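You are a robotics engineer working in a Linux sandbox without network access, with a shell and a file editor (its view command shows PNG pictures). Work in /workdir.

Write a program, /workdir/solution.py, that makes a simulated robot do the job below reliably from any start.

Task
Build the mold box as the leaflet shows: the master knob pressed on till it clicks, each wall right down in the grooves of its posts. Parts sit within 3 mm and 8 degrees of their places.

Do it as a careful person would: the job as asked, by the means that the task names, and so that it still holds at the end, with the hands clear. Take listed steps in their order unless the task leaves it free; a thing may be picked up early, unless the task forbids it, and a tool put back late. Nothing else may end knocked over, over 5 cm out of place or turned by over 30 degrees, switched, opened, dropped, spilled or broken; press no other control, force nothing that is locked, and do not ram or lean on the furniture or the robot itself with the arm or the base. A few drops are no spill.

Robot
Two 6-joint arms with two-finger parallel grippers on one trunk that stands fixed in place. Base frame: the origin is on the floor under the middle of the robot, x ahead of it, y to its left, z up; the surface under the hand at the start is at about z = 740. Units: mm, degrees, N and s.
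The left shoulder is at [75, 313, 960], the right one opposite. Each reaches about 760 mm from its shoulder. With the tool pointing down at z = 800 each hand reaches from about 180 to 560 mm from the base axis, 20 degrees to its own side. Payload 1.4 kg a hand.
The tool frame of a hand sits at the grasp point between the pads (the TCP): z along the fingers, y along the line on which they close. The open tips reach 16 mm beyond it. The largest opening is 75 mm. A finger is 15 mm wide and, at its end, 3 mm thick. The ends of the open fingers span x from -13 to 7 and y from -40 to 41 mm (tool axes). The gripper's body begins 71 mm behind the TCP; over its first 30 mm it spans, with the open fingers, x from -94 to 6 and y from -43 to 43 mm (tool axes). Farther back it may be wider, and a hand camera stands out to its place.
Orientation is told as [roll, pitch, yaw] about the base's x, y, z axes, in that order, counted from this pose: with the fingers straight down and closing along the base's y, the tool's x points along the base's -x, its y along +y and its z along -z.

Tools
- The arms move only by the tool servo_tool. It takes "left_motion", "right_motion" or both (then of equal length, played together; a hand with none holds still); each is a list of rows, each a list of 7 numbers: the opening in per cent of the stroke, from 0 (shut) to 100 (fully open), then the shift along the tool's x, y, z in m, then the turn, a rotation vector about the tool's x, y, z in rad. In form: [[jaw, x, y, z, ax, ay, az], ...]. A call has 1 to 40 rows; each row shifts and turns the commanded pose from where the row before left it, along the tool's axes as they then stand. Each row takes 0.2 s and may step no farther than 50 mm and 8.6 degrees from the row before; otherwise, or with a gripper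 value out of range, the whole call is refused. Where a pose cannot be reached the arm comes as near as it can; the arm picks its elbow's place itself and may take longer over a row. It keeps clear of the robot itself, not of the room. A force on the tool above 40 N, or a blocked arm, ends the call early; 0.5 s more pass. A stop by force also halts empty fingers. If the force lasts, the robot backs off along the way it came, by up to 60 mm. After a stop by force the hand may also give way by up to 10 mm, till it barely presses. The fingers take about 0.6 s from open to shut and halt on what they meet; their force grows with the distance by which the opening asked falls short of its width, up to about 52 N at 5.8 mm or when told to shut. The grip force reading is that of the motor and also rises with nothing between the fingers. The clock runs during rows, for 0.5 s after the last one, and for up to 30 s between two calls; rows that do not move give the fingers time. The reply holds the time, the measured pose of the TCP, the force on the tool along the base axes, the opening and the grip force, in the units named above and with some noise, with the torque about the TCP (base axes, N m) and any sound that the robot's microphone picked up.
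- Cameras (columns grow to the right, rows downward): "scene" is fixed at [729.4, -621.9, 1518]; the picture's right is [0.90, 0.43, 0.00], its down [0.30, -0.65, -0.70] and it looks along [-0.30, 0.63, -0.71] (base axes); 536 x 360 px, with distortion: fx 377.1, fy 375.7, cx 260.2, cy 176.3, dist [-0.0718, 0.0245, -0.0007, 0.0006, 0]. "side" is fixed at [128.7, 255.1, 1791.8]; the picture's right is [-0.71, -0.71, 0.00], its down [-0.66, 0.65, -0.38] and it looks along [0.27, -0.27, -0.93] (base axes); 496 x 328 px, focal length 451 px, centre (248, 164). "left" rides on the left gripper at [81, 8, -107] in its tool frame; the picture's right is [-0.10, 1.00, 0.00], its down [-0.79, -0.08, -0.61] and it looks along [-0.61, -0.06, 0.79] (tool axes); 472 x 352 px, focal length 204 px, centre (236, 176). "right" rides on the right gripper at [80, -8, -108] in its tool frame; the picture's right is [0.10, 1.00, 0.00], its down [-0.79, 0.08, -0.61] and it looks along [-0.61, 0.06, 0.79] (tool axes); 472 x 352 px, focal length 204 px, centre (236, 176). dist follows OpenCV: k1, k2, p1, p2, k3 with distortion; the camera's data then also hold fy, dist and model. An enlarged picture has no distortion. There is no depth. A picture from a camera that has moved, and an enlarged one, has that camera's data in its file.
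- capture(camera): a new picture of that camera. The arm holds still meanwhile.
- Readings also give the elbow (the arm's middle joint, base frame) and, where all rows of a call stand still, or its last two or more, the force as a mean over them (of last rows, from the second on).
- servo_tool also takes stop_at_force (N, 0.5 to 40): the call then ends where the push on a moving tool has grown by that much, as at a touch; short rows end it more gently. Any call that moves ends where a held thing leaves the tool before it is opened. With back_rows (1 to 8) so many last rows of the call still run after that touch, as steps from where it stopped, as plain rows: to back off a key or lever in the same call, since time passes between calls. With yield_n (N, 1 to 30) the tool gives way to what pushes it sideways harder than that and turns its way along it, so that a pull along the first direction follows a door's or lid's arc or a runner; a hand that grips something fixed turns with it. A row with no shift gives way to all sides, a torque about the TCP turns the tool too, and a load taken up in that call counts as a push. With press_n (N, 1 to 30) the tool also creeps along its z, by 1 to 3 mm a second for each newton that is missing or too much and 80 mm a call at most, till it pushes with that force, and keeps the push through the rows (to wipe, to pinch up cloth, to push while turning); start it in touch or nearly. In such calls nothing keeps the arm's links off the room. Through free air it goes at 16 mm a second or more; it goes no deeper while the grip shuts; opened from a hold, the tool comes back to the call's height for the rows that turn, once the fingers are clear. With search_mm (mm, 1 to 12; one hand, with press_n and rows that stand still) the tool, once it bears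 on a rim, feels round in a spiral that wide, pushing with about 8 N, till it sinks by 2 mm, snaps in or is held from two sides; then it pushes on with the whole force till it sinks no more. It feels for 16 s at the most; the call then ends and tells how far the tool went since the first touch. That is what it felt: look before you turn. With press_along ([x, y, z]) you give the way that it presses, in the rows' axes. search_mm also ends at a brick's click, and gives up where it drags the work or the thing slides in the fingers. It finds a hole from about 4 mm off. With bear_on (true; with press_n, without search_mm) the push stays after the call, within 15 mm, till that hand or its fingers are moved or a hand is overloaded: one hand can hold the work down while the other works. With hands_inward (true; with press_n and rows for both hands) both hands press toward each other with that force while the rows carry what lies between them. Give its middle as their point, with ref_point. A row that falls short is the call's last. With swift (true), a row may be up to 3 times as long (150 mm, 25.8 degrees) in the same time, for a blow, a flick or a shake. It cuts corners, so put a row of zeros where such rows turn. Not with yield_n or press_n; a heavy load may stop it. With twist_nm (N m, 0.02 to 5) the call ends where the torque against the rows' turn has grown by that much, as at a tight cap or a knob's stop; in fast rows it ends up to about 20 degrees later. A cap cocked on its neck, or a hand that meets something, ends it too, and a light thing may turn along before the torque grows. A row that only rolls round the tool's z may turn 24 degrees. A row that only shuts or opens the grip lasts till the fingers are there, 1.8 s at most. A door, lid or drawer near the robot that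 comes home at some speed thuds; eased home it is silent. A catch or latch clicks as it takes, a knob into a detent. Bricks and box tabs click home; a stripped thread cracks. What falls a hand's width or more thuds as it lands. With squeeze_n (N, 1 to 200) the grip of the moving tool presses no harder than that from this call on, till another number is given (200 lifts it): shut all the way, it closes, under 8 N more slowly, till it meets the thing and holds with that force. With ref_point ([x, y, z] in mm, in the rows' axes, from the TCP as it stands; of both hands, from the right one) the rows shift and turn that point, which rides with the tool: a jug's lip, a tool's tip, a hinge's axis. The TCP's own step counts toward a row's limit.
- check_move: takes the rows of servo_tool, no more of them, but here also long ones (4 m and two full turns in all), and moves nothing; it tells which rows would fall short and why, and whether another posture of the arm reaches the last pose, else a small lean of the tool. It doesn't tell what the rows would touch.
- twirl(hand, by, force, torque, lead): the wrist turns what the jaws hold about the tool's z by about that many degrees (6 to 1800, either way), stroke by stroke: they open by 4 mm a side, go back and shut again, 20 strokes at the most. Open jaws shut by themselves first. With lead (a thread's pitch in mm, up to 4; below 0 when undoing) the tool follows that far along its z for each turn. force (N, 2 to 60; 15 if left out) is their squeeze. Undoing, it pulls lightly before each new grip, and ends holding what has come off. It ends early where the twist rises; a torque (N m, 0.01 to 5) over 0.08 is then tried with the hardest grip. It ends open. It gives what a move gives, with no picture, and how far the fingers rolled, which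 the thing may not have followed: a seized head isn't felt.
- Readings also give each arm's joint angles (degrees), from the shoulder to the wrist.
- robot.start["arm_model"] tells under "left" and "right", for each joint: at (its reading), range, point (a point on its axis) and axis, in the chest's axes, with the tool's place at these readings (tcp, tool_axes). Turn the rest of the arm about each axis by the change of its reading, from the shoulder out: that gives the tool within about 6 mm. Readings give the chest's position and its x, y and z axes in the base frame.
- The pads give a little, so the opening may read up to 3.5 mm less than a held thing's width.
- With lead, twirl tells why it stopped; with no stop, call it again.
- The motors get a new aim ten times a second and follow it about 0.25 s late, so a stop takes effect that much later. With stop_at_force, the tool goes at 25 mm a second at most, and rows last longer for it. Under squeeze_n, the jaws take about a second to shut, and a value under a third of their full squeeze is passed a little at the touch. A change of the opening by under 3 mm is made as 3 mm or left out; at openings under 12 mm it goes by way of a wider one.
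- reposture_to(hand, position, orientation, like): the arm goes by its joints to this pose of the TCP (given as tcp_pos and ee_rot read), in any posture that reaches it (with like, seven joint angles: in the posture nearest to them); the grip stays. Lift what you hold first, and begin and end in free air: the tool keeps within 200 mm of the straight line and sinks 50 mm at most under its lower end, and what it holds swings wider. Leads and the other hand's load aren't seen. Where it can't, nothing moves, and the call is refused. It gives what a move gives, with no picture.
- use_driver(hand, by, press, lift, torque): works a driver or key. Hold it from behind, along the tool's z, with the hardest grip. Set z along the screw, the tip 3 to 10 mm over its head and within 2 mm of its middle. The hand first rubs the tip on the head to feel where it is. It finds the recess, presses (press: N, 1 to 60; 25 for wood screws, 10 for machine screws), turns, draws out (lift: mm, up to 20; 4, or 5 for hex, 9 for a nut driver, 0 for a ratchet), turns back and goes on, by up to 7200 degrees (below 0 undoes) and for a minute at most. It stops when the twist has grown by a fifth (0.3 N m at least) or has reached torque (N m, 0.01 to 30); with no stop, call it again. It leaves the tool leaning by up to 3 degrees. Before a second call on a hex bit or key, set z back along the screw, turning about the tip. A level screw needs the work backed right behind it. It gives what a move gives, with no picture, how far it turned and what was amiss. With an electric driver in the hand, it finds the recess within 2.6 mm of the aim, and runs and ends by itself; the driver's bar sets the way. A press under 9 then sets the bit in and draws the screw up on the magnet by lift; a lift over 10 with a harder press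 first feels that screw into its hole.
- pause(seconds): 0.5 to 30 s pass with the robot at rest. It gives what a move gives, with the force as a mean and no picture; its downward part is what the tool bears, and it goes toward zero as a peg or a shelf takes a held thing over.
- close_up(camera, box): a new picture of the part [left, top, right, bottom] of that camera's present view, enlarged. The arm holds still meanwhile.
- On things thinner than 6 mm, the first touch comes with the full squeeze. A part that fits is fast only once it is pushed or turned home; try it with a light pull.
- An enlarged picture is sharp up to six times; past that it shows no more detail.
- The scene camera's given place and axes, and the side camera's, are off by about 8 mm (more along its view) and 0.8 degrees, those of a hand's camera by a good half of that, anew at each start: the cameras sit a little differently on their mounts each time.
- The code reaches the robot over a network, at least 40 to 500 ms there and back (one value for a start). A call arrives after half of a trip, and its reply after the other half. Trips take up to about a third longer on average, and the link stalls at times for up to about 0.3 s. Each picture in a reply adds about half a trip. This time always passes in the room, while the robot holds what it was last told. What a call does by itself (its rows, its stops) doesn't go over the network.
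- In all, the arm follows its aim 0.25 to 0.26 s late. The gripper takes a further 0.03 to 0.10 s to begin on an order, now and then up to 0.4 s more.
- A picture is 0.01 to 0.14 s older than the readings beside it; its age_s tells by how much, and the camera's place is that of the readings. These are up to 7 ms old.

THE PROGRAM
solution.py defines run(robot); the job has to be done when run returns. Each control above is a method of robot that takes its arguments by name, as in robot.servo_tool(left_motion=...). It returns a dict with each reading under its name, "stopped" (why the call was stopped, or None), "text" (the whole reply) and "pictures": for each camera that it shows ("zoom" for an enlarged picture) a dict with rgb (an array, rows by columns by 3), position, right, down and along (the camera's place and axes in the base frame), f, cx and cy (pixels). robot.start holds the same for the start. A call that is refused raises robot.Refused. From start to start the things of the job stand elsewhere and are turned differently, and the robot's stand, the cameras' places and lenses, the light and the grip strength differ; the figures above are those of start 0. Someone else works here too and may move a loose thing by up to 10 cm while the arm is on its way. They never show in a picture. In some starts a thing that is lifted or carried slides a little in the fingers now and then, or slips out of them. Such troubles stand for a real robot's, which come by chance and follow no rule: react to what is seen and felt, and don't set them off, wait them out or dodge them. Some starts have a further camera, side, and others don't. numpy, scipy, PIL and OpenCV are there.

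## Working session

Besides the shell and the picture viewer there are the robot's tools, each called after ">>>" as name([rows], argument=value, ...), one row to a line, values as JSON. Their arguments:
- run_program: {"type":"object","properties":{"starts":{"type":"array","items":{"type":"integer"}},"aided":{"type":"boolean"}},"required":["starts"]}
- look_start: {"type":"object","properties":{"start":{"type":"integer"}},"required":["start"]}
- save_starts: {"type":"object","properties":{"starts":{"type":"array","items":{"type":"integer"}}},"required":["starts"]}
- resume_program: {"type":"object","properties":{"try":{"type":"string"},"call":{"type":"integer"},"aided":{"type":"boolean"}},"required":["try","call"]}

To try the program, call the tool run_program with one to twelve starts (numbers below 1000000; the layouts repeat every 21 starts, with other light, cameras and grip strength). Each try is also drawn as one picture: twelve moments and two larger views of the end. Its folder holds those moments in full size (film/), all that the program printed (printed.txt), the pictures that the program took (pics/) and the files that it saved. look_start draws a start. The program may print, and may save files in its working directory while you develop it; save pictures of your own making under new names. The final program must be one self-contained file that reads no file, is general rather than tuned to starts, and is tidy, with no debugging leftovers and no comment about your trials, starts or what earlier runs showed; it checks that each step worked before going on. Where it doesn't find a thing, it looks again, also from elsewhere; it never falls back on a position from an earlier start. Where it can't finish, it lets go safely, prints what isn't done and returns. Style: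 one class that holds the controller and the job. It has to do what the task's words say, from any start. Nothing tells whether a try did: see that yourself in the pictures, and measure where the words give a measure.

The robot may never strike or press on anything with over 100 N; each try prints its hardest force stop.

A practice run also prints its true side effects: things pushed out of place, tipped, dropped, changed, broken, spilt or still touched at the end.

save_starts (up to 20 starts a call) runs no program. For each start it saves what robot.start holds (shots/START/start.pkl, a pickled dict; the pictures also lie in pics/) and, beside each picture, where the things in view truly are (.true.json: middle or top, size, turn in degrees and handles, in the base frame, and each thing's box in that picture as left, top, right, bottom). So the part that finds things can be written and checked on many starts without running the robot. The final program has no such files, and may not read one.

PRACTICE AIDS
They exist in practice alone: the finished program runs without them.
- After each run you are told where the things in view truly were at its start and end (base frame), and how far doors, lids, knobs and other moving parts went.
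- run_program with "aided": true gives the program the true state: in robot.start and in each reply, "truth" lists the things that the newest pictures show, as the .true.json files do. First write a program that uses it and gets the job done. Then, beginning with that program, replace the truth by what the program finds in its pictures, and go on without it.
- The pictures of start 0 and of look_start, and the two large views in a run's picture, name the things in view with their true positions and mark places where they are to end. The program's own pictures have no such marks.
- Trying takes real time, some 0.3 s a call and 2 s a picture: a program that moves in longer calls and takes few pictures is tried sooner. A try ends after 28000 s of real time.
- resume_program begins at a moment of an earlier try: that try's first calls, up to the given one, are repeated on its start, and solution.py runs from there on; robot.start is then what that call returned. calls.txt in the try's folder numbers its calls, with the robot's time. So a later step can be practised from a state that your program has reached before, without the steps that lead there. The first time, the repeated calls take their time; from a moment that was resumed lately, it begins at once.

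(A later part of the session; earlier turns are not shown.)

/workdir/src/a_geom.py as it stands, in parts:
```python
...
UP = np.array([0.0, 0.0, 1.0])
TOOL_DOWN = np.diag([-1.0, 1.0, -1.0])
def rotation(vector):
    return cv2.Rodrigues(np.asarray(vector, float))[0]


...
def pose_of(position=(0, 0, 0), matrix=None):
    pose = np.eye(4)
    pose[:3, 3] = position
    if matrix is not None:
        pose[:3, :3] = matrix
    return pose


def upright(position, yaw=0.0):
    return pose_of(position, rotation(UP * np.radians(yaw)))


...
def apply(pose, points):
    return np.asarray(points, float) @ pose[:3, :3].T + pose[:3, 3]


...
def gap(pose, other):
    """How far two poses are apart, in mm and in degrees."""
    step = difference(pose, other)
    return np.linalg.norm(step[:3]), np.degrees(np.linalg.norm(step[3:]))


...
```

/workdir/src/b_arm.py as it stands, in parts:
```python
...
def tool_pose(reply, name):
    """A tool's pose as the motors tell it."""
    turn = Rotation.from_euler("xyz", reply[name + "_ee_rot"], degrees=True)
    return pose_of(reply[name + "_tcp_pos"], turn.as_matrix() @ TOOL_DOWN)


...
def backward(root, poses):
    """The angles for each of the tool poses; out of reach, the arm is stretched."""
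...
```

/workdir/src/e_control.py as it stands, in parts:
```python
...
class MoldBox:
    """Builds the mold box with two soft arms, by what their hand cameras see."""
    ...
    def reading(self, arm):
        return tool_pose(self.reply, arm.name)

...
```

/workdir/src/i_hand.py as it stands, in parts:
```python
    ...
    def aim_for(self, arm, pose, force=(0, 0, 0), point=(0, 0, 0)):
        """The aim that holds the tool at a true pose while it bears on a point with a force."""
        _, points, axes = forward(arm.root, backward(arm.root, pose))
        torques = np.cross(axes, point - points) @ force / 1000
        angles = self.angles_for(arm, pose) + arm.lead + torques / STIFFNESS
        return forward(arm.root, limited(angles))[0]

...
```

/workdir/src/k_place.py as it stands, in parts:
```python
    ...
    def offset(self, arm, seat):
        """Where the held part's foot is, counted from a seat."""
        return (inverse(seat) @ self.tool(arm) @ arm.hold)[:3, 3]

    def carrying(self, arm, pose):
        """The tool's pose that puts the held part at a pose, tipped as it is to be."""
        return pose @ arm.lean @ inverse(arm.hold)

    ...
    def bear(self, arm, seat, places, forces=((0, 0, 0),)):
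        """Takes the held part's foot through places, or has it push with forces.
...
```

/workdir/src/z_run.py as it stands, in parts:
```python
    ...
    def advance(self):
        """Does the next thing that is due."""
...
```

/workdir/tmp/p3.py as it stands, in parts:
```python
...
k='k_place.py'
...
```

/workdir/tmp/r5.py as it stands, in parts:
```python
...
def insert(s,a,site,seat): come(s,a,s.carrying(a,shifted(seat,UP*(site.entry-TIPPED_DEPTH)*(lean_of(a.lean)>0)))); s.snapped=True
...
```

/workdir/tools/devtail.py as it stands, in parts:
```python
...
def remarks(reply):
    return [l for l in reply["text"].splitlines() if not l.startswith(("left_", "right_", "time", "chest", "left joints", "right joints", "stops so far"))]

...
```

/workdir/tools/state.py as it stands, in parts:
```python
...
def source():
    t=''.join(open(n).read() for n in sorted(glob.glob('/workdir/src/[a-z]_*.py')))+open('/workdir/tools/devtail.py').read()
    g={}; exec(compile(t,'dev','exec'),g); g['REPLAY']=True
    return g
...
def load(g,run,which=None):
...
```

```bash
cd /workdir && cat src/z_run.py src/i_hand.py src/j_pick.py; cat tools/build.py; cat tools/devtail.py | head -80
```

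```text
    # -- The job ------------------------------------------------------------

    def recover(self):
        """Brings both hands into free air; a part lost over its site may have fallen into place."""
        for arm in self.arms:
            if arm.held and not self.holding(arm):
                log("LOST", arm.held.kind.name, self.tool(arm)[:3, 3], self.opening(arm))  # DBG
                if gap(self.tool(arm) @ arm.hold, self.plate.pose @ arm.site.poses[0])[0] < 70:
                    self.leave_on_site(arm)
                else:
                    self.forget(arm.held)
                    self.let_go(arm)
            if self.tool(arm)[2, 3] < TABLE + 110:
                self.rise(arm, STAND_OFF)

    def empty_sites(self):
        """The empty sites of the first step that has any."""
        steps = ([site for site in step if not self.occupant(site)] for step in STEPS)
        return next(filter(None, steps), [])

    def progress(self):
        """How many parts are on the plate."""
        return sum(thing.on is self.plate for thing in self.things) if self.plate else 0

    def advance(self):
        """Does the next thing that is due."""
        for arm in self.arms:
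            if not arm.learnt:
                return self.learn_arm(arm)
            if arm.held:
                return self.place(arm)
        if self.unchecked:
            self.check(self.unchecked[0])
        elif self.empty_sites():
            self.survey()
            arm, thing, grasp, arm.site = self.plan(self.empty_sites())
            self.pick(arm, thing, grasp)
        else:
            self.overlook(0)
            self.unchecked = self.known(POST) + self.known(LONG_WALL) + self.known(SHORT_WALL)
            self.inspected = True

    def left_undone(self):
        """What remains to be done, in words."""
        empty = [site for step in STEPS for site in step if not self.occupant(site)]
        return ([f"a {site.kind.name} is not in its place" for site in empty]
                + [f"a {thing.kind.name} is not seen to be right down" for thing in self.unchecked])

    def lay_aside(self, arm):
        """Puts what a hand holds on a free spot of the table."""
        obstacles = self.obstacles()
        stages = self.stages(obstacles)
        costs = self.grasp_costs(arm.held.kind, stages, obstacles, RELEASE_SPARE)
        arm.lean = np.eye(4)
        costs += [self.mistrust(arm.held.kind, stage) for stage in stages]
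        stage = stages[costs[:, self.arms.index(arm), arm.grasp].argmin()]
        self.misses.append((self.arms.index(arm), stage @ GRASPS[arm.held.kind].poses[arm.grasp]))
        self.set_down(arm, stage)

    def withdraw(self, arm):
        """Leaves a hand empty and clear of the work."""
        for attempt in range(4):
            try:
                self.recover()
                if arm.held and attempt < 3:
                    self.lay_aside(arm)
                elif arm.held:
                    self.let_go(arm)
                return self.park(arm)
            except self.failures as setback:
                print(f"While withdrawing, {setback}.")

    def build(self):
        """Does step after step, trying again after a setback, till done or out of patience."""
        wear, setback = Counter(), None
        while (self.left_undone() or not self.inspected) and wear[self.progress()] < PATIENCE:
            wear[self.progress()] += SETBACK_WEAR if setback else 1
            try:
                if setback:
                    self.recover()
                checkpoint(self)  # DBG
                self.advance()
                setback = None
            except self.failures as error:
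                setback = str(error)
                log("SETBACK", setback)  # DBG
        print("wear", [wear[n] for n in range(10)])  # DBG
        for arm in self.arms:
            self.withdraw(arm)
        if self.left_undone():
            print(f"Not done: {'; '.join(self.left_undone())}. Last setback: {setback}.")
        else:
            print("The mold box is built.")


def run(robot):
    MoldBox(robot).build()

    # -- Fine moves ---------------------------------------------------------

    def aim_for(self, arm, pose, force=(0, 0, 0), point=(0, 0, 0)):
        """The aim that holds the tool at a true pose while it bears on a point with a force."""
        _, points, axes = forward(arm.root, backward(arm.root, pose))
        torques = np.cross(axes, point - points) @ force / 1000
        angles = self.angles_for(arm, pose) + arm.lead + torques / STIFFNESS
        return forward(arm.root, limited(angles))[0]

    def come_down(self, arm, pose, afresh=False):
        """Comes to a true pose with every joint turning the way it will go on downwards.

        Friction then holds each joint back alike every time, and the lead that makes up for
        it is learnt.
        """
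        angles = self.angles_for(arm, pose)
        way = angles - self.angles_for(arm, shifted(pose, UP * 15))
        way[[0, 4, 5]] = 4 * DEAD_BAND[[0, 4, 5]]
        if afresh:
            arm.lead = np.clip(way / 3, -DEAD_BAND, DEAD_BAND)
        above, *rest = [forward(arm.root, limited(angles + arm.lead - share * way))[0]
                        for share in (1, 0.7, 0.4, 0.15, 0, 0)]
        self.send(arm, line(arm.root, arm.aim, above, 20.0, 5.0) + [above] + rest)
        miss = angles - backward(arm.root, self.reading(arm))
        log("come", difference(self.tool(arm), pose) * [1, 1, 1, 57.3, 57.3, 57.3], np.degrees(arm.lead), level=1)  # DBG
        if gap(self.tool(arm), pose)[0] > 15:
            raise Setback(f"the {arm.name} hand met something")
        arm.lead = arm.lead + (0.6 if afresh else 0.35) * miss

    def settle(self, arm, pose, within, afresh=False):
        """Comes down to a true pose again and again, till the tool is within so many mm of it."""
        for attempt in range(3):
            self.come_down(arm, pose, afresh and attempt == 0)
            miss = difference(self.tool(arm), pose)
            if np.linalg.norm(miss[:3] * [1, 1, 0.4]) < within:
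                break

    def relax(self, arm):
        """Takes the load off whatever the hand bears on."""
        self.send(arm, [self.aim_for(arm, self.tool(arm))] * 2)

    def rise(self, arm, height):
        """Goes straight up."""
        start = self.tool(arm)
        angles = self.angles_for(arm, start)
        way = self.angles_for(arm, shifted(start, UP * 10)) - angles
        lead = backward(arm.root, arm.aim) - angles
        arm.lead = np.where(np.abs(way) > 0.002, np.sign(way) * DEAD_BAND, lead)
        steps = [step for step in (2, 6, 12, 20, 35, 50, 70) if step < height] + [height]
        self.send(arm, [self.aim_for(arm, shifted(start, UP * step)) for step in steps])
        log("rise", difference(self.tool(arm), start) * [1, 1, 1, 57.3, 57.3, 57.3], level=1)  # DBG

    # -- Taking a part ------------------------------------------------------

    def assembly(self, base, *without):
        """A thing and all that stands on it: the things, and their joint shape."""
        without += tuple(arm.held for arm in self.arms)
        parts = [thing for thing in self.things if thing.on is base and thing not in without]
        shape = joined([base.kind.shape] + [placed(part.kind.shape, part.pose) for part in parts])
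        return [base] + parts, shape

    def sight_holder(self, arm, holder, pose, mm):
        """Where a hand sees the holder with its walls, within mm of a pose, or None."""
        things, shape = self.assembly(holder)
        view = self.look(arm, around(HOLDER, shifted(pose, UP * 20), 15 + mm))
        screens = self.screens(arm, view, *things)
        reach = 1.5 * mm * view.f / gap(view.pose, pose)[0]
        rough = best_fit(view, HOLDER, [pose], (mm, mm, 2), (0.5, 0.5, mm / 2), screens, reach).pose
        fits = [fit_shape([view], shape, guess, believed(guess, (5, 5, 2), (0.5, 0.5, 2)), screens,
                          (10, 6, 4, 3, 2, 1.5)) for guess in (pose, rough)]
        fit = max(fits, key=merit_of)
        show("holder", view, shape, fit, screens)  # DBG
        return fit.pose if fit.support > 0.55 and fit.count > 60 else None

    def sight_part(self, arm, thing, pose, reaches):
        """Where a loose part is, as a hand near it sees it, or None.

        It is sought within each of the reaches in turn. The map is put right.
        """
        kind, base = thing.kind, thing.on or thing
        for mm in reaches:
            if thing.on:
                seen = self.sight_holder(arm, base, pose @ inverse(thing.pose), mm)
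            else:
                turns = {POST: (0, 90, 180, 270), KNOB: (0, 15, -15)}[kind]
                guesses = [turned(pose, turn) for turn in turns]
                seen, sure = self.examine(arm, kind, guesses, mm, 8, thing) or (None, False)
                if seen is not None and (kind is KNOB or not sure):
                    turn = 0 if kind is KNOB else wrapped(yaw_of(seen) - yaw_of(pose), 90)
                    seen = upright(seen[:3, 3], yaw_of(pose) + turn)
            if seen is not None:
                base.pose, seen = standing(seen), upright(seen[:3, 3], yaw_of(seen))
                log("part", kind.name, mm, difference(seen @ thing.pose if thing.on else seen, pose) * [1, 1, 1, 57.3, 57.3, 57.3])  # DBG
                return seen @ thing.pose if thing.on else seen
        return None

    def sight_neighbours(self, arm, thing, tool):
        """Looks again at the loose parts that a hand at a pose would come near."""
        points = apply(tool, np.vstack(hand_points(arm.jaw)))
        for other in self.known(KNOB) + self.known(POST):
            room = clearances(points, placed(other.kind.shape, other.pose).solids).min()
            if other is not thing and not other.on and room < 30:
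                self.sight_part(arm, other, other.pose, (12,))

    def find_again(self, arm, thing, pose, reaches):
        """Where a part is now; one that has gone is struck off the map and sought anew."""
        pose = self.sight_part(arm, thing, pose, reaches)
        if pose is None:
            self.forget(thing.on or thing)
            self.scan(arm)
            raise Setback(f"the {thing.kind.name} is not where it was")
        return pose

    def fit_held(self, arm, views, tool, screens):
        """Fits the part in a hand, which may have slid down or swung between the pads."""
        kind, down = arm.held.kind, -tool[2, :3] * [1, 0, 1]
        best = Fit(tool @ arm.hold, np.zeros((6, 6)), 0.0, 0)
        for swing, slid in product((0, 7, -7, 14, -14), (0, 3, -3, 6, 9, 12, 15, 18, 22, -7)):
            slip = pose_of(down * slid, rotation([0, np.radians(swing), 0]))
            for turn in (0, 15, -15) if kind is KNOB else (0,):
                guess = turned(tool @ slip @ squared(arm.hold, kind), turn)
                fit = fit_shape(views, kind.shape, guess, believed_held(guess, tool, kind), screens,
                                (10, 6, 4, 3, 2, 2))
                best = max(best, fit, key=lambda fit: fit.support * (fit.count > 30))
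            if best.support > 0.78:
                break
        return best

    def holding(self, arm):
        """Whether the jaws stand as far apart as their part is wide."""
        widths = GRASPS[arm.held.kind].widths
        return widths.min() - 2.2 < self.opening(arm) + 1 < widths[arm.grasp] + 2.2

    def feasible(self, arm, thing, grasp, lean):
        """Whether a grasp still serves to take a thing and to put it down."""
        index = self.arms.index(arm)
        onward = min(goal.costs[index, grasp] for goal in self.goals(arm.site, thing))
        return np.isfinite(self.pick_costs(thing)[lean, index, grasp] + onward)

    def pick(self, arm, thing, grasp):
        """Takes a part, looking at it from above and once more before the jaws shut."""
        kind, index = thing.kind, self.arms.index(arm)
        lean = self.pick_costs(thing)[:, index, grasp].argmin()
        hand = LEANS[lean][0] @ GRASPS[kind].poses[grasp]
        arm.jaw = min(GRASPS[kind].widths[grasp] + PICK_SPARE, FULL_OPENING)
        expected = self.place_of(thing)
        self.misses.append((index, expected @ hand))
        self.travel(arm, shifted(expected @ hand, UP * STAND_OFF))
        pose = self.find_again(arm, thing, expected, (10, 30))
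        self.sight_neighbours(arm, thing, pose @ hand)
        self.scan(arm)
        if (thing not in self.things or not near(pose, expected, 20, 12)
                or not self.feasible(arm, thing, grasp, lean)):
            self.misses.pop()
            raise Setback(f"the {kind.name} cannot be taken as planned")
        self.come_down(arm, shifted(pose @ hand, UP * 30), afresh=True)
        self.settle(arm, pose @ hand, 1.5)
        expected, pose = pose, self.find_again(arm, thing, pose, (3, 10))
        if not near(pose, expected, 8, 12) or not self.feasible(arm, thing, grasp, lean):
            raise Setback(f"the {kind.name} has been moved")
        if not near(self.tool(arm), pose @ hand, 2, 2):
            self.settle(arm, pose @ hand, 1.5)
        self.set_jaw(arm, 0)
        log("grip", self.opening(arm), self.reply[arm.name + "_grasp_force"], difference(self.tool(arm), pose @ hand)[:3])  # DBG
        arm.held, arm.hold, arm.grasp = thing, inverse(self.tool(arm)) @ pose, grasp
        if GRASPS[kind].drawbacks[grasp] < PINCH:
            arm.hold = squared(arm.hold, kind)
        if not self.holding(arm):
            raise Setback(f"the {kind.name} was missed")
        self.misses.pop()
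        self.rise(arm, STAND_OFF)
import sys,glob
final='final' in sys.argv
extra=[a for a in sys.argv[1:] if a.endswith('.py')]
t=''.join(open(n).read() for n in sorted(glob.glob('/workdir/src/[a-z]_*.py')))
if final: t=''.join(l for l in t.splitlines(True) if not l.rstrip().endswith('# DBG'))
else:
    for a in sys.argv[1:]:
        if a.startswith('resume='):
            import pickle,base64,zlib
            run,call=a[7:].split(':'); d=sorted(glob.glob(f'/workdir/runs/{run}*'))[-1]
            t+=f"\nRESUME = ({call}, {base64.b64encode(zlib.compress(pickle.load(open(d+'/marks.pkl','rb'))[int(call)]))!r})\n"
    t+=''.join('\n'+open(e).read() for e in extra)+open('/workdir/tools/devtail.py').read()
open('/workdir/solution.py','w').write(t); compile(t,'solution.py','exec'); print(len(t.splitlines()),'lines')


import pickle as _pickle, traceback as _traceback, time as _time
np.set_printoptions(precision=2, suppress=True, linewidth=220)
STORE = {}; _LOG = []; _CALLS = []; _SHOWN = []; REPLAY = False
def log(*a, level=0):
    _LOG.append(f"{level} [{len(_CALLS)}] " + " ".join(str(np.round(x, 2)) if isinstance(x, float) else str(x) for x in a))
def show(name, view, shape, fit, screens=NOTHING):
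    log("fit", name, round(float(fit.support), 2), fit.count, level=2)
    if REPLAY: _SHOWN.append((len(_CALLS), name, view, shape, fit, screens))
class _Recorder:
    def __init__(s, robot):
        s._r = robot; s.start = robot.start; s.Refused = robot.Refused
    def __getattr__(s, name):
        def call(**kw):
            try: r = getattr(s._r, name)(**kw)
            except s.Refused as e:
                _CALLS.append((name, kw, str(e))); raise
            _CALLS.append((name, kw, r)); return r
        return call
_real_run = run
def run(robot):
    t0 = _time.process_time()
    try: _real_run(_Recorder(robot))
    except Exception:
        log(_traceback.format_exc()); print("EXC", _traceback.format_exc()[-160:])
    log("cpu", _time.process_time() - t0)
    if not REPLAY:
        _pickle.dump((dict(robot.start), _CALLS), open("calls.pkl", "wb"))
        _pickle.dump({k: (tuple(tuple(x) if isinstance(x, View) else x for x in v) if isinstance(v, tuple) else v) for k, v in STORE.items()}, open("store.pkl", "wb"))
        open("log.txt", "w").write("\n".join(_LOG) + "\n")

def remarks(reply):
    return [l for l in reply["text"].splitlines() if not l.startswith(("left_", "right_", "time", "chest", "left joints", "right joints", "stops so far"))]

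MARKS = {}; RESUME = globals().get("RESUME")
_KINDS = {k.name: k for k in globals().values() if isinstance(k, Kind)}
def _pack(x, things):
    if isinstance(x, Kind): return ("@kind", x.name)
    if isinstance(x, Thing):
        if not any(x is t for t in things): things.append(x)
        return ("@thing", [x is t for t in things].index(True))
    if isinstance(x, View): return ("@view", x.tones.shape, x.pose, x.f, x.centre)
    if isinstance(x, Arm): return ("@ns", _pack(vars(x), things))
    if isinstance(x, Sighting): return ("@sighting", tuple(x))
    if isinstance(x, dict): return ("@dict", [(_pack(k, things), _pack(v, things)) for k, v in x.items()])
    if isinstance(x, (list, tuple, set)): return ("@" + type(x).__name__, [_pack(v, things) for v in x])
    return x
def _unpack(x, things):
    if not isinstance(x, tuple): return x
    if x[0] == "@kind": return _KINDS[x[1]]
    if x[0] == "@thing": return things[x[1]]
    if x[0] == "@view": return View(np.zeros(x[1], np.float32), *x[2:])
    if x[0] == "@Site":
        kind, poses, _ = (_unpack(v, things) for v in x[1])
        return [s for step in STEPS for s in step if s.kind is kind and np.allclose(s.poses[0], poses[0])][0]
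    if x[0] == "@sighting": return Sighting(*x[1])
    if x[0] == "@ns":
        d = _unpack(x[1], things); return Arm(**d) if "side" in d else Sighting(**d)
    if x[0] == "@dict": return {_unpack(k, things): _unpack(v, things) for k, v in x[1]}
    return {"@list": list, "@tuple": tuple, "@set": set}[x[0]](_unpack(v, things) for v in x[1])
def checkpoint(job):
    things = []; state = _pack({k: v for k, v in vars(job).items() if k not in ("robot", "reply", "failures")}, things)
    bodies = []
    while len(bodies) < len(things): bodies.append(_pack(vars(things[len(bodies)]), things))
    at = len(_CALLS) + (RESUME[0] if RESUME else 0)
    MARKS[at] = _pickle.dumps((state, bodies, {k: v for k, v in job.reply.items() if k != "pictures"})); log("checkpoint", at)
    if not REPLAY: _pickle.dump(MARKS, open("marks.pkl", "wb"))
def restore(job, robot, blob):
    state, bodies, reply = _pickle.loads(blob)
    things = [Thing.__new__(Thing) for _ in bodies]
    for t, b in zip(things, bodies): vars(t).update(_unpack(b, things))
    vars(job).update(_unpack(state, things)); job.robot, job.reply, job.failures = robot, reply, (Setback, robot.Refused)
if RESUME:
    import base64 as _b64, zlib as _zlib
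    MoldBox.__init__ = lambda self, robot: restore(self, robot, _zlib.decompress(_b64.b64decode(RESUME[1])))
```

```bash
cd /workdir && for s in 357 373 354 350 376; do echo == $s; grep -n -E "bear \[0 0 0\]|checkpoint|Setback|setback|blocked|goal knob|click|snap" runs/050_start$s/log.txt | head -60 | cut -c1-200; done
```

```text
== 357
1:0 [0] checkpoint 0
28:0 [20] checkpoint 20
55:0 [40] checkpoint 40
130:0 [96] checkpoint 96
131:0 [96] goal knob [518.09  50.9  751.8 ] 0.0 0.46
180:0 [113] bear [0 0 0] [  4.35  -2.   -12.01] [ 0.17  1.1  -1.65] [-9.5, -7.0, 12.1]
182:0 [114] bear [0 0 0] [  5.43  -2.5  -15.01] [ 0.02  1.12 -2.44] [-6.4, -6.9, 15.0]
184:0 [115] bear [0 0 0] [  6.52  -3.   -18.01] [-0.22  0.69 -3.33] [-7.5, -6.2, 19.0]
186:0 [116] bear [0 0 0] [  7.61  -3.5  -21.01] [-0.07  1.26 -3.63] [-5.7, -4.5, 20.4]
188:0 [117] bear [0 0 0] [  8.69  -4.   -24.01] [-0.2   1.16 -4.32] [-6.3, -3.9, 23.4]
190:0 [118] bear [0 0 0] [  9.78  -4.5  -27.02] [-0.86  0.01 -4.81] [-6.5, -4.9, 26.6]
192:0 [119] bear [0 0 0] [ 10.86  -5.   -30.02] [-0.28  2.08 -6.01] [-10.1, -9.1, 29.1]
193:1 [120] send right 4 [ 53.69  27.11 126.89] [2.3, 1.3, 0.6] stopped in row 1 (right hand): the arm was blocked; the commanded pose is now the measured one
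194:0 [120] remark ['stopped in row 1 (right hand): the arm was blocked; the commanded pose is now the measured one']
195:0 [120] SETBACK the right arm was stopped in row 1 (right hand): the arm was blocked; the commanded pose is now the measured one
198:0 [121] checkpoint 121
199:0 [121] goal knob [518.09  50.9  751.8 ] 0.0 0.46
251:0 [141] bear [0 0 0] [  2.94  -3.81 -11.99] [ 0.13 -0.38 -1.36] [-7.6, -6.4, 11.1]
253:0 [142] bear [0 0 0] [  3.68  -4.77 -14.99] [-0.71 -0.73 -1.64] [-2.4, -1.2, 14.2]
255:0 [143] bear [0 0 0] [  4.41  -5.72 -17.99] [-0.13  0.04 -2.33] [-1.5, -2.0, 17.3]
257:0 [144] bear [0 0 0] [  5.15  -6.68 -20.99] [-0.37  0.04 -3.03] [-8.9, -7.7, 19.4]
259:0 [145] bear [0 0 0] [  5.89  -7.63 -23.99] [-0.8  -0.1  -3.82] [-9.2, -6.9, 22.6]
261:0 [146] bear [0 0 0] [  6.62  -8.58 -26.98] [-0.65 -0.01 -4.41] [-4.8, -3.3, 27.2]
263:0 [147] bear [0 0 0] [  7.36  -9.54 -29.98] [-0.42  0.67 -5.31] [-10.0, -8.0, 28.7]
264:1 [148] send right 4 [ 51.47  40.19 125.34] [4.3, 4.1, 3.3] stopped in row 4 (right hand): the arm was blocked; the commanded pose is now the measured one
265:0 [148] remark ['stopped in row 4 (right hand): the arm was blocked; the commanded pose is now the measured one']
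266:0 [148] SETBACK the right arm was stopped in row 4 (right hand): the arm was blocked; the commanded pose is now the measured one
269:0 [149] checkpoint 149
270:0 [149] goal knob [518.09  50.9  751.8 ] 0.0 0.65
334:0 [173] bear [0 0 0] [  0.61  -4.74 -12.01] [-0.59 -0.55 -0.84] [-1.7, -0.7, 11.5]
336:0 [174] bear [0 0 0] [  0.76  -5.92 -15.01] [-1.5  -0.61 -1.42] [0.6, -0.1, 15.8]
338:0 [175] bear [0 0 0] [  0.91  -7.11 -18.01] [-1.52 -0.37 -2.22] [-1.9, -1.9, 18.8]
340:0 [176] bear [0 0 0] [  1.06  -8.29 -21.02] [-1.06 -0.17 -3.01] [-0.9, -0.9, 21.5]
342:0 [177] bear [0 0 0] [  1.21  -9.48 -24.02] [-1.45 -0.06 -3.5 ] [-0.9, -2.9, 23.5]
344:0 [178] remark ['heard: snap']
345:0 [178] bear [0 0 0] [  1.37 -10.66 -27.02] [-1.22  0.38 -5.26] [-9.7, -7.4, 26.1]
347:0 [179] bear [0 0 0] [ 0. -0. -0.] [-1.14 -0.94  1.2 ] [7.4, 3.6, -1.6]
352:0 [182] checkpoint 182
360:0 [184] checkpoint 184
382:0 [195] checkpoint 195
437:0 [215] checkpoint 215
445:0 [217] checkpoint 217
469:0 [229] checkpoint 229
524:0 [249] checkpoint 249
532:0 [251] checkpoint 251
554:0 [262] checkpoint 262
611:0 [283] checkpoint 283
619:0 [285] checkpoint 285
643:0 [297] checkpoint 297
700:0 [318] checkpoint 318
708:0 [320] checkpoint 320
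730:0 [332] checkpoint 332
803:0 [359] checkpoint 359
811:0 [361] checkpoint 361
829:0 [371] checkpoint 371
902:0 [398] checkpoint 398
910:0 [400] checkpoint 400
932:0 [412] checkpoint 412
991:0 [434] checkpoint 434
999:0 [436] checkpoint 436
== 373
1:0 [0] checkpoint 0
28:0 [20] checkpoint 20
55:0 [40] checkpoint 40
134:0 [106] checkpoint 106
135:0 [106] goal knob [527.79 119.32 751.8 ] 0.0 1.57
174:0 [120] bear [0 0 0] [  4.84   0.67 -11.96] [-0.94 -1.04 -0.29] [-3.4, -2.9, 14.5]
176:0 [121] bear [0 0 0] [  6.05   0.84 -14.95] [-1.51 -0.98 -0.89] [-6.9, -5.5, 15.8]
178:0 [122] bear [0 0 0] [  7.26   1.01 -17.95] [-1.73 -0.93 -1.58] [-5.4, -5.2, 20.3]
179:1 [123] send right 4 [ 74.78  55.51 112.94] [2.1, 3.8, 0.3] stopped in row 4 (right hand): the arm was blocked; the commanded pose is now the measured one
180:0 [123] remark ['stopped in row 4 (right hand): the arm was blocked; the commanded pose is now the measured one']
181:0 [123] SETBACK the right arm was stopped in row 4 (right hand): the arm was blocked; the commanded pose is now the measured one
184:0 [124] checkpoint 124
185:0 [124] goal knob [527.79 119.32 751.8 ] 0.0 1.57
249:0 [148] bear [0 0 0] [  4.37  -1.91 -12.01] [-1.99 -0.29 -1.45] [-5.0, -4.6, 14.2]
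251:0 [149] bear [0 0 0] [  5.47  -2.38 -15.01] [-2.45 -0.36 -1.63] [-3.9, -3.7, 17.7]
253:0 [150] bear [0 0 0] [  6.56  -2.86 -18.02] [-2.9  -0.78 -2.05] [-7.2, -7.6, 20.1]
255:0 [151] bear [0 0 0] [  7.65  -3.34 -21.02] [-3.31 -0.47 -2.65] [-10.6, -8.6, 22.7]
257:0 [152] bear [0 0 0] [  8.75  -3.81 -24.02] [-3.66 -0.39 -3.35] [-10.8, -9.1, 25.6]
258:1 [153] send right 4 [ 81.69  79.35 134.8 ] [2.2, 2.2, 1.0] stopped in row 4 (right hand): the arm was blocked; the commanded pose is now the measured one
259:0 [153] remark ['heard: snap', 'stopped in row 4 (right hand): the arm was blocked; the commanded pose is now the measured one']
264:0 [156] checkpoint 156
272:0 [158] checkpoint 158
295:0 [170] checkpoint 170
307:0 [177] checkpoint 177
332:0 [190] checkpoint 190
389:0 [211] checkpoint 211
397:0 [213] checkpoint 213
416:0 [223] checkpoint 223
481:0 [248] checkpoint 248
489:0 [250] checkpoint 250
511:0 [261] checkpoint 261
566:0 [281] checkpoint 281
574:0 [283] checkpoint 283
594:0 [293] checkpoint 293
651:0 [314] checkpoint 314
659:0 [316] checkpoint 316
681:0 [328] checkpoint 328
758:0 [357] checkpoint 357
766:0 [359] checkpoint 359
788:0 [371] checkpoint 371
851:0 [395] checkpoint 395
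859:0 [397] checkpoint 397
879:0 [408] checkpoint 408
952:0 [435] checkpoint 435
960:0 [437] checkpoint 437
980:0 [448] checkpoint 448
1047:0 [474] checkpoint 474
1055:0 [476] checkpoint 476
1058:0 [478] checkpoint 478
1063:0 [479] checkpoint 479
1068:0 [480] checkpoint 480
1073:0 [481] checkpoint 481
1078:0 [482] checkpoint 482
1083:0 [483] checkpoint 483
1088:0 [484] checkpoint 484
1093:0 [485] checkpoint 485
== 354
1:0 [0] checkpoint 0
28:0 [20] checkpoint 20
55:0 [40] checkpoint 40
117:0 [78] checkpoint 78
118:0 [78] goal knob [565.11  54.21 751.8 ] 0.0 0.67
181:0 [100] bear [0 0 0] [  2.68  -3.99 -12.  ] [-0.24 -0.01 -1.81] [-0.2, -1.9, 12.8]
183:0 [101] bear [0 0 0] [  3.35  -4.98 -15.  ] [-0.43  0.31 -2.5 ] [-7.9, -6.1, 15.3]
185:0 [102] bear [0 0 0] [  4.02  -5.98 -18.  ] [-1.06  0.07 -3.47] [-13.2, -9.1, 18.5]
187:0 [103] bear [0 0 0] [  4.69  -6.97 -21.  ] [-0.57  0.51 -3.98] [-2.7, -2.8, 20.8]
189:0 [104] bear [0 0 0] [  5.36  -7.97 -24.  ] [-1.32  0.62 -4.95] [-5.2, -3.8, 23.1]
191:0 [105] bear [0 0 0] [  6.03  -8.97 -27.  ] [-0.66  1.33 -5.84] [-11.5, -7.8, 26.7]
192:1 [106] send right 4 [ 60.9   50.67 140.78] [-2.5, -1.1, 0.3] stopped in row 4 (right hand): the arm was blocked; the commanded pose is now the measured one
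193:0 [106] remark ['heard: snap', 'stopped in row 4 (right hand): the arm was blocked; the commanded pose is now the measured one']
198:0 [109] checkpoint 109
206:0 [111] checkpoint 111
224:0 [121] checkpoint 121
279:0 [141] checkpoint 141
287:0 [143] checkpoint 143
308:0 [154] checkpoint 154
363:0 [174] checkpoint 174
371:0 [176] checkpoint 176
389:0 [185] checkpoint 185
446:0 [206] checkpoint 206
454:0 [208] checkpoint 208
473:0 [218] checkpoint 218
528:0 [238] checkpoint 238
536:0 [240] checkpoint 240
556:0 [251] checkpoint 251
613:0 [272] checkpoint 272
621:0 [274] checkpoint 274
641:0 [285] checkpoint 285
704:0 [309] checkpoint 309
712:0 [311] checkpoint 311
728:0 [320] checkpoint 320
817:0 [353] checkpoint 353
825:0 [355] checkpoint 355
841:0 [364] checkpoint 364
922:0 [394] blocked [ 2.94  3.16 50.65]
978:0 [416] blocked [ 4.05  2.75 50.55]
1070:0 [452] checkpoint 452
1078:0 [454] checkpoint 454
1081:0 [456] checkpoint 456
1086:0 [457] checkpoint 457
1091:0 [458] checkpoint 458
1096:0 [459] checkpoint 459
1101:0 [460] checkpoint 460
1106:0 [461] checkpoint 461
1111:0 [462] checkpoint 462
1116:0 [463] checkpoint 463
== 350
1:0 [0] checkpoint 0
28:0 [20] checkpoint 20
55:0 [40] checkpoint 40
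109:0 [70] checkpoint 70
110:0 [70] goal knob [522.16  30.64 751.8 ] 0.0 0.43
149:0 [84] bear [0 0 0] [  4.78   0.66 -11.99] [ 0.38  0.59 -1.28] [3.0, 1.8, 13.4]
151:0 [85] bear [0 0 0] [  5.97   0.83 -14.99] [ 0.17  0.81 -2.27] [-4.5, -3.8, 16.6]
153:0 [86] bear [0 0 0] [  7.17   0.99 -17.99] [-0.25  0.86 -3.  ] [-7.1, -7.2, 18.0]
155:0 [87] bear [0 0 0] [  8.36   1.16 -20.98] [-0.05  1.44 -3.74] [-4.8, -5.6, 20.5]
157:0 [88] bear [0 0 0] [  9.56   1.32 -23.98] [-0.21  1.54 -4.59] [-10.3, -8.6, 22.9]
159:0 [89] bear [0 0 0] [ 10.75   1.49 -26.98] [-0.11  1.18 -5.13] [-8.9, -6.2, 25.4]
161:0 [90] remark ['heard: snap']
162:0 [90] bear [0 0 0] [ 11.95   1.66 -29.98] [-0.26  1.58 -6.7 ] [-3.8, -4.0, 29.1]
164:0 [91] bear [0 0 0] [ 0.  0. -0.] [ 0.33 -0.29  0.69] [-4.2, -4.7, 0.1]
169:0 [94] checkpoint 94
177:0 [96] checkpoint 96
197:0 [106] checkpoint 106
250:0 [125] checkpoint 125
258:0 [127] checkpoint 127
277:0 [137] checkpoint 137
332:0 [157] checkpoint 157
340:0 [159] checkpoint 159
360:0 [169] checkpoint 169
415:0 [189] checkpoint 189
423:0 [191] checkpoint 191
445:0 [202] checkpoint 202
500:0 [222] checkpoint 222
508:0 [224] checkpoint 224
526:0 [234] checkpoint 234
603:0 [263] checkpoint 263
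611:0 [265] checkpoint 265
631:0 [276] checkpoint 276
706:0 [304] checkpoint 304
714:0 [306] checkpoint 306
734:0 [317] checkpoint 317
795:0 [340] checkpoint 340
803:0 [342] checkpoint 342
821:0 [352] checkpoint 352
896:0 [380] checkpoint 380
904:0 [382] checkpoint 382
907:0 [384] checkpoint 384
912:0 [385] checkpoint 385
917:0 [386] checkpoint 386
922:0 [387] checkpoint 387
927:0 [388] checkpoint 388
932:0 [389] checkpoint 389
937:0 [390] checkpoint 390
942:0 [391] checkpoint 391
== 376
1:0 [0] checkpoint 0
33:0 [27] checkpoint 27
60:0 [47] checkpoint 47
134:0 [104] checkpoint 104
135:0 [104] goal knob [501.55  97.31 751.8 ] 0.0 0.43
184:0 [121] bear [0 0 0] [  4.34  -1.99 -12.01] [ 0.82  0.5  -1.37] [-2.7, 0.5, 13.6]
186:0 [122] bear [0 0 0] [  5.43  -2.49 -15.01] [ 0.52  0.56 -1.95] [-8.4, 3.5, 13.9]
188:0 [123] bear [0 0 0] [  6.51  -2.99 -18.01] [ 0.72  0.84 -2.45] [-5.8, 2.0, 17.1]
190:0 [124] bear [0 0 0] [  7.6   -3.49 -21.02] [ 0.62  0.84 -3.13] [-6.1, 2.0, 19.9]
192:0 [125] bear [0 0 0] [  8.69  -3.99 -24.02] [ 0.42  0.61 -4.02] [-10.5, 3.2, 21.9]
194:0 [126] bear [0 0 0] [  9.77  -4.48 -27.02] [ 0.81  1.18 -4.51] [-8.9, 3.9, 25.1]
196:0 [127] bear [0 0 0] [ 10.86  -4.98 -30.02] [ 0.81  1.08 -5.3 ] [-8.3, 3.8, 28.5]
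198:0 [128] remark ['heard: snap']
199:0 [128] bear [0 0 0] [ 11.94  -5.48 -33.02] [ 0.57  1.13 -6.95] [-11.0, 4.4, 30.5]
201:0 [129] bear [0 0 0] [ 0. -0. -0.] [-0.21 -0.66  0.74] [2.7, -1.1, 2.0]
206:0 [132] checkpoint 132
214:0 [134] checkpoint 134
232:0 [143] checkpoint 143
287:0 [163] checkpoint 163
295:0 [165] checkpoint 165
312:0 [174] checkpoint 174
369:0 [195] checkpoint 195
377:0 [197] checkpoint 197
396:0 [207] checkpoint 207
453:0 [228] checkpoint 228
461:0 [230] checkpoint 230
480:0 [240] checkpoint 240
492:0 [247] checkpoint 247
512:0 [257] checkpoint 257
567:0 [277] checkpoint 277
575:0 [279] checkpoint 279
591:0 [288] checkpoint 288
678:0 [320] checkpoint 320
686:0 [322] checkpoint 322
702:0 [331] checkpoint 331
773:0 [357] checkpoint 357
781:0 [359] checkpoint 359
797:0 [368] checkpoint 368
868:0 [394] checkpoint 394
876:0 [396] checkpoint 396
892:0 [405] checkpoint 405
979:0 [437] checkpoint 437
987:0 [439] checkpoint 439
990:0 [441] checkpoint 441
995:0 [442] checkpoint 442
1000:0 [443] checkpoint 443
1005:0 [444] checkpoint 444
1010:0 [445] checkpoint 445
1015:0 [446] checkpoint 446
1020:0 [447] checkpoint 447
1025:0 [448] checkpoint 448
```

```bash
cd /workdir && cat tools/state.py | head -40; ls runs/050_start357; cat runs/050_start357/calls.txt | sed -n 110,125p | cut -c1-260; ls runs/*/calls.pkl | wc -l; df -h /workdir | tail -1
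```

```text
"""load(run, which): the current source, with the job's state at a checkpoint of a run."""
import glob, pickle, subprocess, numpy as np
def source():
    t=''.join(open(n).read() for n in sorted(glob.glob('/workdir/src/[a-z]_*.py')))+open('/workdir/tools/devtail.py').read()
    g={}; exec(compile(t,'dev','exec'),g); g['REPLAY']=True
    return g
class R:
    class Refused(Exception): pass
def load(g,run,which=None):
    marks=pickle.load(open(glob.glob(f'/workdir/runs/{run}')[0]+'/marks.pkl','rb'))
    for at in sorted(marks):
        job=g['MoldBox'].__new__(g['MoldBox']); g['restore'](job,R,marks[at])
        if which==at or which is None and any(a.held for a in job.arms):
            if which is None:
                for a in job.arms: a.held=None
                job.misses=[]
            return job
RUNS={s%21:f'03[78]_start{s}' for s in range(210,231)}
calls.pkl
calls.txt
film
film.png
log.txt
marks.pkl
pics
printed.txt
solution.py
store.pkl
110 184.0 s servo_tool
111 184.1 s close_up
112 184.6 s close_up
113 186.3 s servo_tool
114 187.7 s servo_tool
115 189.2 s servo_tool
116 190.7 s servo_tool
117 192.1 s servo_tool
118 193.6 s servo_tool
119 195.1 s servo_tool
120 195.8 s servo_tool
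121 197.7 s servo_tool
122 203.0 s servo_tool
123 203.8 s reposture_to
124 206.1 s servo_tool
125 212.1 s servo_tool
41
/dev/vda        252G  6.8G   75G   9% /
```

```bash
cd /workdir && grep -h -B1 "arm was blocked" runs/*/log.txt | grep -E "send" | cut -c1-150 | head -40; grep -c "arm was blocked" runs/*/log.txt | grep -v ":0" | head -40
```

```text
1 [164] send right 6 [ 95.97  72.42 117.19] [2.5, 0.4, 3.1] stopped in row 6 (right hand): the arm was blocked; the commanded pose is now the measured
1 [290] send right 6 [ 92.42  70.61 122.17] [-12.0, -9.5, 2.4] stopped in row 6 (right hand): the arm was blocked; the commanded pose is now the measu
1 [142] send right 4 [ 90.81  71.27 128.86] [1.2, -0.1, 0.5] stopped in row 4 (right hand): the arm was blocked; the commanded pose is now the measure
1 [133] send right 6 [ 2.16 -1.91  5.08] [5.2, 4.3, 1.8] stopped in row 1 (right hand): the arm was blocked; the commanded pose is now the measured on
1 [110] send right 4 [ 76.17  25.54 139.31] [0.9, 0.1, 1.0] stopped in row 4 (right hand): the arm was blocked; the commanded pose is now the measured
1 [106] send right 4 [ 60.9   50.67 140.78] [-2.5, -1.1, 0.3] stopped in row 4 (right hand): the arm was blocked; the commanded pose is now the measur
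1 [120] send right 4 [ 53.69  27.11 126.89] [2.3, 1.3, 0.6] stopped in row 1 (right hand): the arm was blocked; the commanded pose is now the measured
1 [148] send right 4 [ 51.47  40.19 125.34] [4.3, 4.1, 3.3] stopped in row 4 (right hand): the arm was blocked; the commanded pose is now the measured
1 [123] send right 4 [ 74.78  55.51 112.94] [2.1, 3.8, 0.3] stopped in row 4 (right hand): the arm was blocked; the commanded pose is now the measured
1 [153] send right 4 [ 81.69  79.35 134.8 ] [2.2, 2.2, 1.0] stopped in row 4 (right hand): the arm was blocked; the commanded pose is now the measured
runs/021_start0/log.txt:6
runs/034_start121/log.txt:2
runs/034_start125/log.txt:2
runs/038_start249/log.txt:2
runs/050_start354/log.txt:2
runs/050_start357/log.txt:6
runs/050_start373/log.txt:5
```

```bash
cd /workdir && cat > tmp/blk.py <<'E'
import sys,glob,pickle,numpy as np
sys.path.insert(0,'tools')
import state
g=state.source(); globals().update({k:v for k,v in g.items() if not k.startswith('__')})
np.set_printoptions(precision=1,suppress=True,linewidth=200)
for d in sorted(glob.glob('runs/*/calls.pkl')):
    try: start,calls=pickle.load(open(d,'rb'))
    except Exception as e: print(d,e); continue
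    if 'resume' in d: continue
    chest=pose_of(start["chest position"], np.array(start["chest axes"]).T)
    root={n:upright(apply(chest,(*start["arm_model"][n]["point"][0][:2],0))) for n in('left','right')}
    aim={n:tool_pose(start,n) for n in root}
    out=[]
    for i,(name,kw,r) in enumerate(calls):
        if isinstance(r,str): continue
        if name=='reposture_to':
            aim[kw['hand']]=pose_of(kw['position'],Rotation.from_euler('xyz',kw['orientation'],degrees=True).as_matrix()@TOOL_DOWN)
        if name!='servo_tool': continue
        n='left' if 'left_motion' in kw else 'right'
        rows=kw[n+'_motion']
        before=aim[n]
        for row in rows: aim[n]=aim[n]@pose_of(1000*np.array(row[1:4]),rotation(np.array(row[4:])))
        now=tool_pose(r,n)
        lag=np.degrees(backward(root[n],aim[n])-backward(root[n],now))
        gp=gap(aim[n],now)
        if gp[0]>105 or r['stopped']:
            out.append(f"  {i+1} {n} gap {gp[0]:.0f} {gp[1]:.0f} lag {lag} aimangles {np.degrees(backward(root[n],aim[n]))} F {r[n+'_contact_force']} {'SNAP' if 'snap' in r['text'] else ''} {(r['stopped'] or '')[:50]}")
        if r['stopped']: aim[n]=now
    if out: print(d); print('\n'.join(out))
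E
python3 tmp/blk.py | cut -c1-230
```

```text
runs/019_start0/calls.pkl
  5 right gap 58 1 lag [  0.1  10.2   0.8 -11.5   0.3  -0.2] aimangles [  8.6  43.4  29.  -97.4   0.6   1.2] F [1.5, 0.4, 1.9]  stopped in row 4 (right hand): the force on the to
  22 left gap 79 5 lag [ -1.1   9.8   1.5 -12.9   4.2  -2. ] aimangles [  5.9  64.9  -9.4 -87.7 -14.5 -21.7] F [2.6, 0.7, 1.4]  stopped in row 5 (left hand): the force on the too
runs/025_start0/calls.pkl
  13 right gap 89 14 lag [ 12.9  -5.1   9.1   4.6 -16.5 -18.6] aimangles [ 43.9  15.2  15.3 -56.9 -12.2 -11.9] F [-3.6, -2.0, -1.3]  stopped in row 1 (right hand): the force on the to
  27 right gap 87 14 lag [ 13.   -6.    9.    4.5 -16.5 -18.3] aimangles [ 43.9  14.4  15.1 -56.7 -12.1 -11.6] F [-3.9, -1.5, -1.0]  stopped in row 1 (right hand): the force on the to
runs/038_start222/calls.pkl
  91 right gap 114 8 lag [ 0.  10.   3.6 -5.7  1.1 -0.4] aimangles [ 39.1  76.5 -35.7 -58.6  -3.6  -8.1] F [-9.2, -7.9, 29.1] SNAP 
runs/038_start228/calls.pkl
  130 right gap 113 12 lag [ 0.1  7.8  3.2  1.  -3.8  1.4] aimangles [ 30.4  77.6 -38.  -62.7  18.7  24.8] F [-10.0, -7.9, 21.1]  
  131 right gap 128 14 lag [ 0.2  8.9  3.6  1.2 -4.5  1.4] aimangles [ 30.4  78.7 -37.5 -62.5  18.1  25. ] F [-6.2, -4.4, 24.5]  
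  132 right gap 142 15 lag [ 0.2  9.7  4.5  1.  -4.9  1.7] aimangles [ 30.3  79.8 -37.  -62.4  17.5  25.2] F [-5.9, -4.9, 26.3] SNAP 
runs/038_start230/calls.pkl
  168 right gap 108 9 lag [ 0.   8.9  3.9 -4.2  2.8 -1.1] aimangles [ 39.2  74.9 -33.3 -59.6  -8.8 -22.3] F [-10.3, -8.1, 26.3] SNAP 
runs/038_start249/calls.pkl
  107 right gap 110 12 lag [ 0.1  7.5  3.6 -0.1  5.4 -1.5] aimangles [ 38.   80.  -43.3 -57.8 -14.3 -34.7] F [-8.5, -6.6, 21.9]  
  108 right gap 125 14 lag [ 0.   8.9  3.4  0.4  6.1 -1.6] aimangles [ 38.   81.1 -42.8 -57.9 -13.5 -34.9] F [-9.4, -7.0, 23.8]  
  109 right gap 140 15 lag [ 0.   9.9  4.   0.4  6.8 -1.8] aimangles [ 38.   82.2 -42.4 -57.9 -12.8 -35.1] F [-9.6, -5.5, 26.0]  
  110 right gap 161 18 lag [ 0.2 11.5  4.4  0.3  8.1 -2. ] aimangles [ 38.   83.3 -41.9 -57.9 -12.1 -35.3] F [0.9, 0.1, 1.0] SNAP stopped in row 4 (right hand): the arm was blocked
runs/050_start350/calls.pkl
  90 right gap 110 7 lag [ 0.2  9.7  3.6 -6.4  0.6 -0.3] aimangles [ 39.7  75.9 -35.  -62.5  -4.5 -11.3] F [-3.8, -4.0, 29.1] SNAP 
runs/050_start354/calls.pkl
  103 right gap 111 12 lag [ 0.1  7.8  3.2  0.5 -3.2  1. ] aimangles [ 30.7  78.7 -40.7 -60.9  17.2  21.8] F [-2.7, -2.8, 20.8]  
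  104 right gap 125 13 lag [ 0.1  8.9  3.5  0.7 -3.7  1.2] aimangles [ 30.7  79.8 -40.2 -60.8  16.7  22. ] F [-5.2, -3.8, 23.1]  
  105 right gap 140 15 lag [ 0.   9.9  4.1  0.7 -4.2  1.4] aimangles [ 30.7  80.9 -39.7 -60.7  16.1  22.2] F [-11.5, -7.8, 26.7]  
  106 right gap 162 17 lag [ 0.4 11.7  4.3  1.  -5.3  1.8] aimangles [ 30.7  82.  -39.2 -60.6  15.6  22.3] F [-2.5, -1.1, 0.3] SNAP stopped in row 4 (right hand): the arm was blocked
runs/050_start357/calls.pkl
  118 right gap 111 10 lag [ 0.2  9.2  3.2 -2.9  3.  -1.1] aimangles [ 39.9  72.8 -28.7 -63.4  -9.1 -22.6] F [-6.5, -4.9, 26.6]  
  119 right gap 121 11 lag [ 0.  10.   3.9 -3.5  3.2 -1.2] aimangles [ 39.9  73.8 -28.3 -63.8  -8.9 -22.7] F [-10.1, -9.1, 29.1]  
  120 right gap 140 12 lag [ 0.1 11.6  4.7 -4.6  4.  -1.5] aimangles [ 39.9  74.8 -27.9 -64.1  -8.6 -22.8] F [2.3, 1.3, 0.6]  stopped in row 1 (right hand): the arm was blocked
  146 right gap 112 11 lag [ 0.2  9.1  3.4 -1.9 -0.8  0.4] aimangles [ 37.5  71.1 -25.2 -66.3   2.5   6.5] F [-4.8, -3.3, 27.2]  
  147 right gap 123 11 lag [ 0.1  9.8  4.2 -2.7 -0.9  0.4] aimangles [ 37.5  72.1 -24.8 -66.6   2.4   6.5] F [-10.0, -8.0, 28.7]  
  148 right gap 141 13 lag [ 0.3 11.5  4.6 -3.1 -1.1  0.7] aimangles [ 37.5  73.2 -24.4 -66.8   2.2   6.6] F [4.3, 4.1, 3.3]  stopped in row 4 (right hand): the arm was blocked
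  178 right gap 107 9 lag [ 0.1  9.2  2.8 -4.  -4.5  2. ] aimangles [ 34.8  75.2 -33.6 -59.1  14.5  37.8] F [-9.7, -7.4, 26.1] SNAP 
runs/050_start373/calls.pkl
  122 right gap 123 17 lag [-0.1  7.4  2.4  7.3  2.5 -0.4] aimangles [ 42.2  67.8 -14.9 -78.4  -7.1  -9.6] F [-5.4, -5.2, 20.3]  
  123 right gap 146 21 lag [-0.   8.4  3.8  8.1  3.2 -0.3] aimangles [ 42.2  68.9 -14.3 -77.2  -6.8  -9.6] F [2.1, 3.8, 0.3]  stopped in row 4 (right hand): the arm was blocked
  150 right gap 118 16 lag [ 0.2  7.4  2.7  5.6 -3.4  0.7] aimangles [ 36.5  69.3 -18.5 -75.7  14.   15.9] F [-7.2, -7.6, 20.1]  
  151 right gap 136 18 lag [ 0.2  8.4  3.4  6.3 -4.2  0.9] aimangles [ 36.5  70.5 -18.  -74.7  13.4  16.1] F [-10.6, -8.6, 22.7]  
  152 right gap 154 21 lag [ 0.2  9.6  3.4  7.9 -4.7  1.2] aimangles [ 36.5  71.6 -17.5 -73.7  12.7  16.2] F [-10.8, -9.1, 25.6]  
  153 right gap 176 25 lag [ 0.4 10.6  4.2  9.7 -6.6  1.7] aimangles [ 36.5  72.7 -16.9 -72.7  12.   16.4] F [2.2, 2.2, 1.0] SNAP stopped in row 4 (right hand): the arm was blocked
```

```bash
cd /workdir && mkdir -p exp && cat > exp/press1.py <<'E'
def _snap_on(self, arm, seat):
    outward = (seat[:3, 3] - arm.root[:3, 3]) * [1, 1, 0]
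    way = seat[:3, :3].T @ (0.4 * outward / np.linalg.norm(outward) - UP)
    for force in (6, 12, 15):
        self.bear(arm, seat, [(0, 0, 0)], np.linspace(force - 3, force, 4)[:, None] * way)
    for n in (20, 24, 27, 30, 30, 30):
        if self.snapped: break
        here = self.aim_for(arm, self.carrying(arm, seat))
        there = self.aim_for(arm, self.carrying(arm, seat), seat[:3, :3] @ way * 25, seat[:3, 3])
        d = there[:3, 3] - here[:3, 3]; d /= np.linalg.norm(d)
        along = self.reading(arm)[:3, :3].T @ d
        self.reply = self.robot.servo_tool(**{arm.name + "_motion": [[0] * 7] * 15}, press_n=n, press_along=along.tolist(), bear_on=True)
        print(n, d.round(2), self.offset(arm, seat).round(1), self.reply[arm.name + "_contact_force"], self.reply["stopped"], remarks(self.reply), self.reply["time"])
        self.snapped |= "snap" in self.reply["text"]
        if self.reply["stopped"]: break
    raise SystemExit
MoldBox.snap_on = _snap_on
def _build(self):
    try: self.advance()
    except SystemExit: pass
MoldBox.build = _build
E
python3 tools/build.py exp/press1.py resume=050_start357:96
```

```text
2156 lines
```

>>> resume_program(try="050_start357", call=96)

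```text
start 357: the program ran to its end; ended at 200 s after 18 calls; force stops 0; side effects: mb master is still touched; picture: runs/051_start357/film.png
truly, at the start (base frame, mm): corner post middle [370.0, -3.0, 765.0], turned 109.0 degrees; corner post middle [462.0, -73.0, 765.0], turned -79.0 degrees; corner post middle [415.0, -132.0, 765.0], turned 91.0 degrees; corner post middle [612.0, -291.0, 765.0], turned 82.0 degrees; long mold wall middle [367.0, 267.0, 769.0], turned -72.0 degrees; short mold wall middle [409.0, 280.0, 769.0], turned -72.0 degrees; long mold wall middle [451.0, 294.0, 769.0], turned -72.0 degrees; short mold wall middle [493.0, 307.0, 769.0], turned -72.0 degrees; master knob middle [618.0, -132.0, 755.0], turned 66.0 degrees; wall holder middle [430.0, 287.0, 748.0], turned -72.0 degrees
truly, at the end (base frame, mm): corner post middle [370.0, -3.0, 765.0], turned 109.0 degrees; corner post middle [462.0, -73.0, 765.0], turned -79.0 degrees; corner post middle [415.0, -132.0, 765.0], turned 91.0 degrees; corner post middle [612.0, -291.0, 765.0], turned 82.0 degrees; long mold wall middle [367.0, 267.0, 769.0], turned -72.0 degrees; short mold wall middle [409.0, 280.0, 769.0], turned -72.0 degrees; long mold wall middle [451.0, 294.0, 769.0], turned -72.0 degrees; short mold wall middle [493.0, 307.0, 769.0], turned -72.0 degrees; master knob middle [519.0, 50.0, 767.0], turned 77.0 degrees; wall holder middle [430.0, 287.0, 748.0], turned -72.0 degrees; leaflet middle [778.0, 65.0, 873.0], turned -94.0 degrees
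20 [-0.36 -0.19 -0.91] [ 0.5  1.4 -3. ] [-4.3, -4.0, 22.4] None [] 196.6
24 [-0.36 -0.19 -0.91] [ 1.   0.7 -5.3] [-8.0, -5.0, 29.0] None ['heard: snap'] 200.2
```

```bash
cd /workdir && sed -i 's/        if self.snapped: break/        pass/' exp/press1.py && python3 tools/build.py exp/press1.py resume=050_start357:96
```

```text
2156 lines
```

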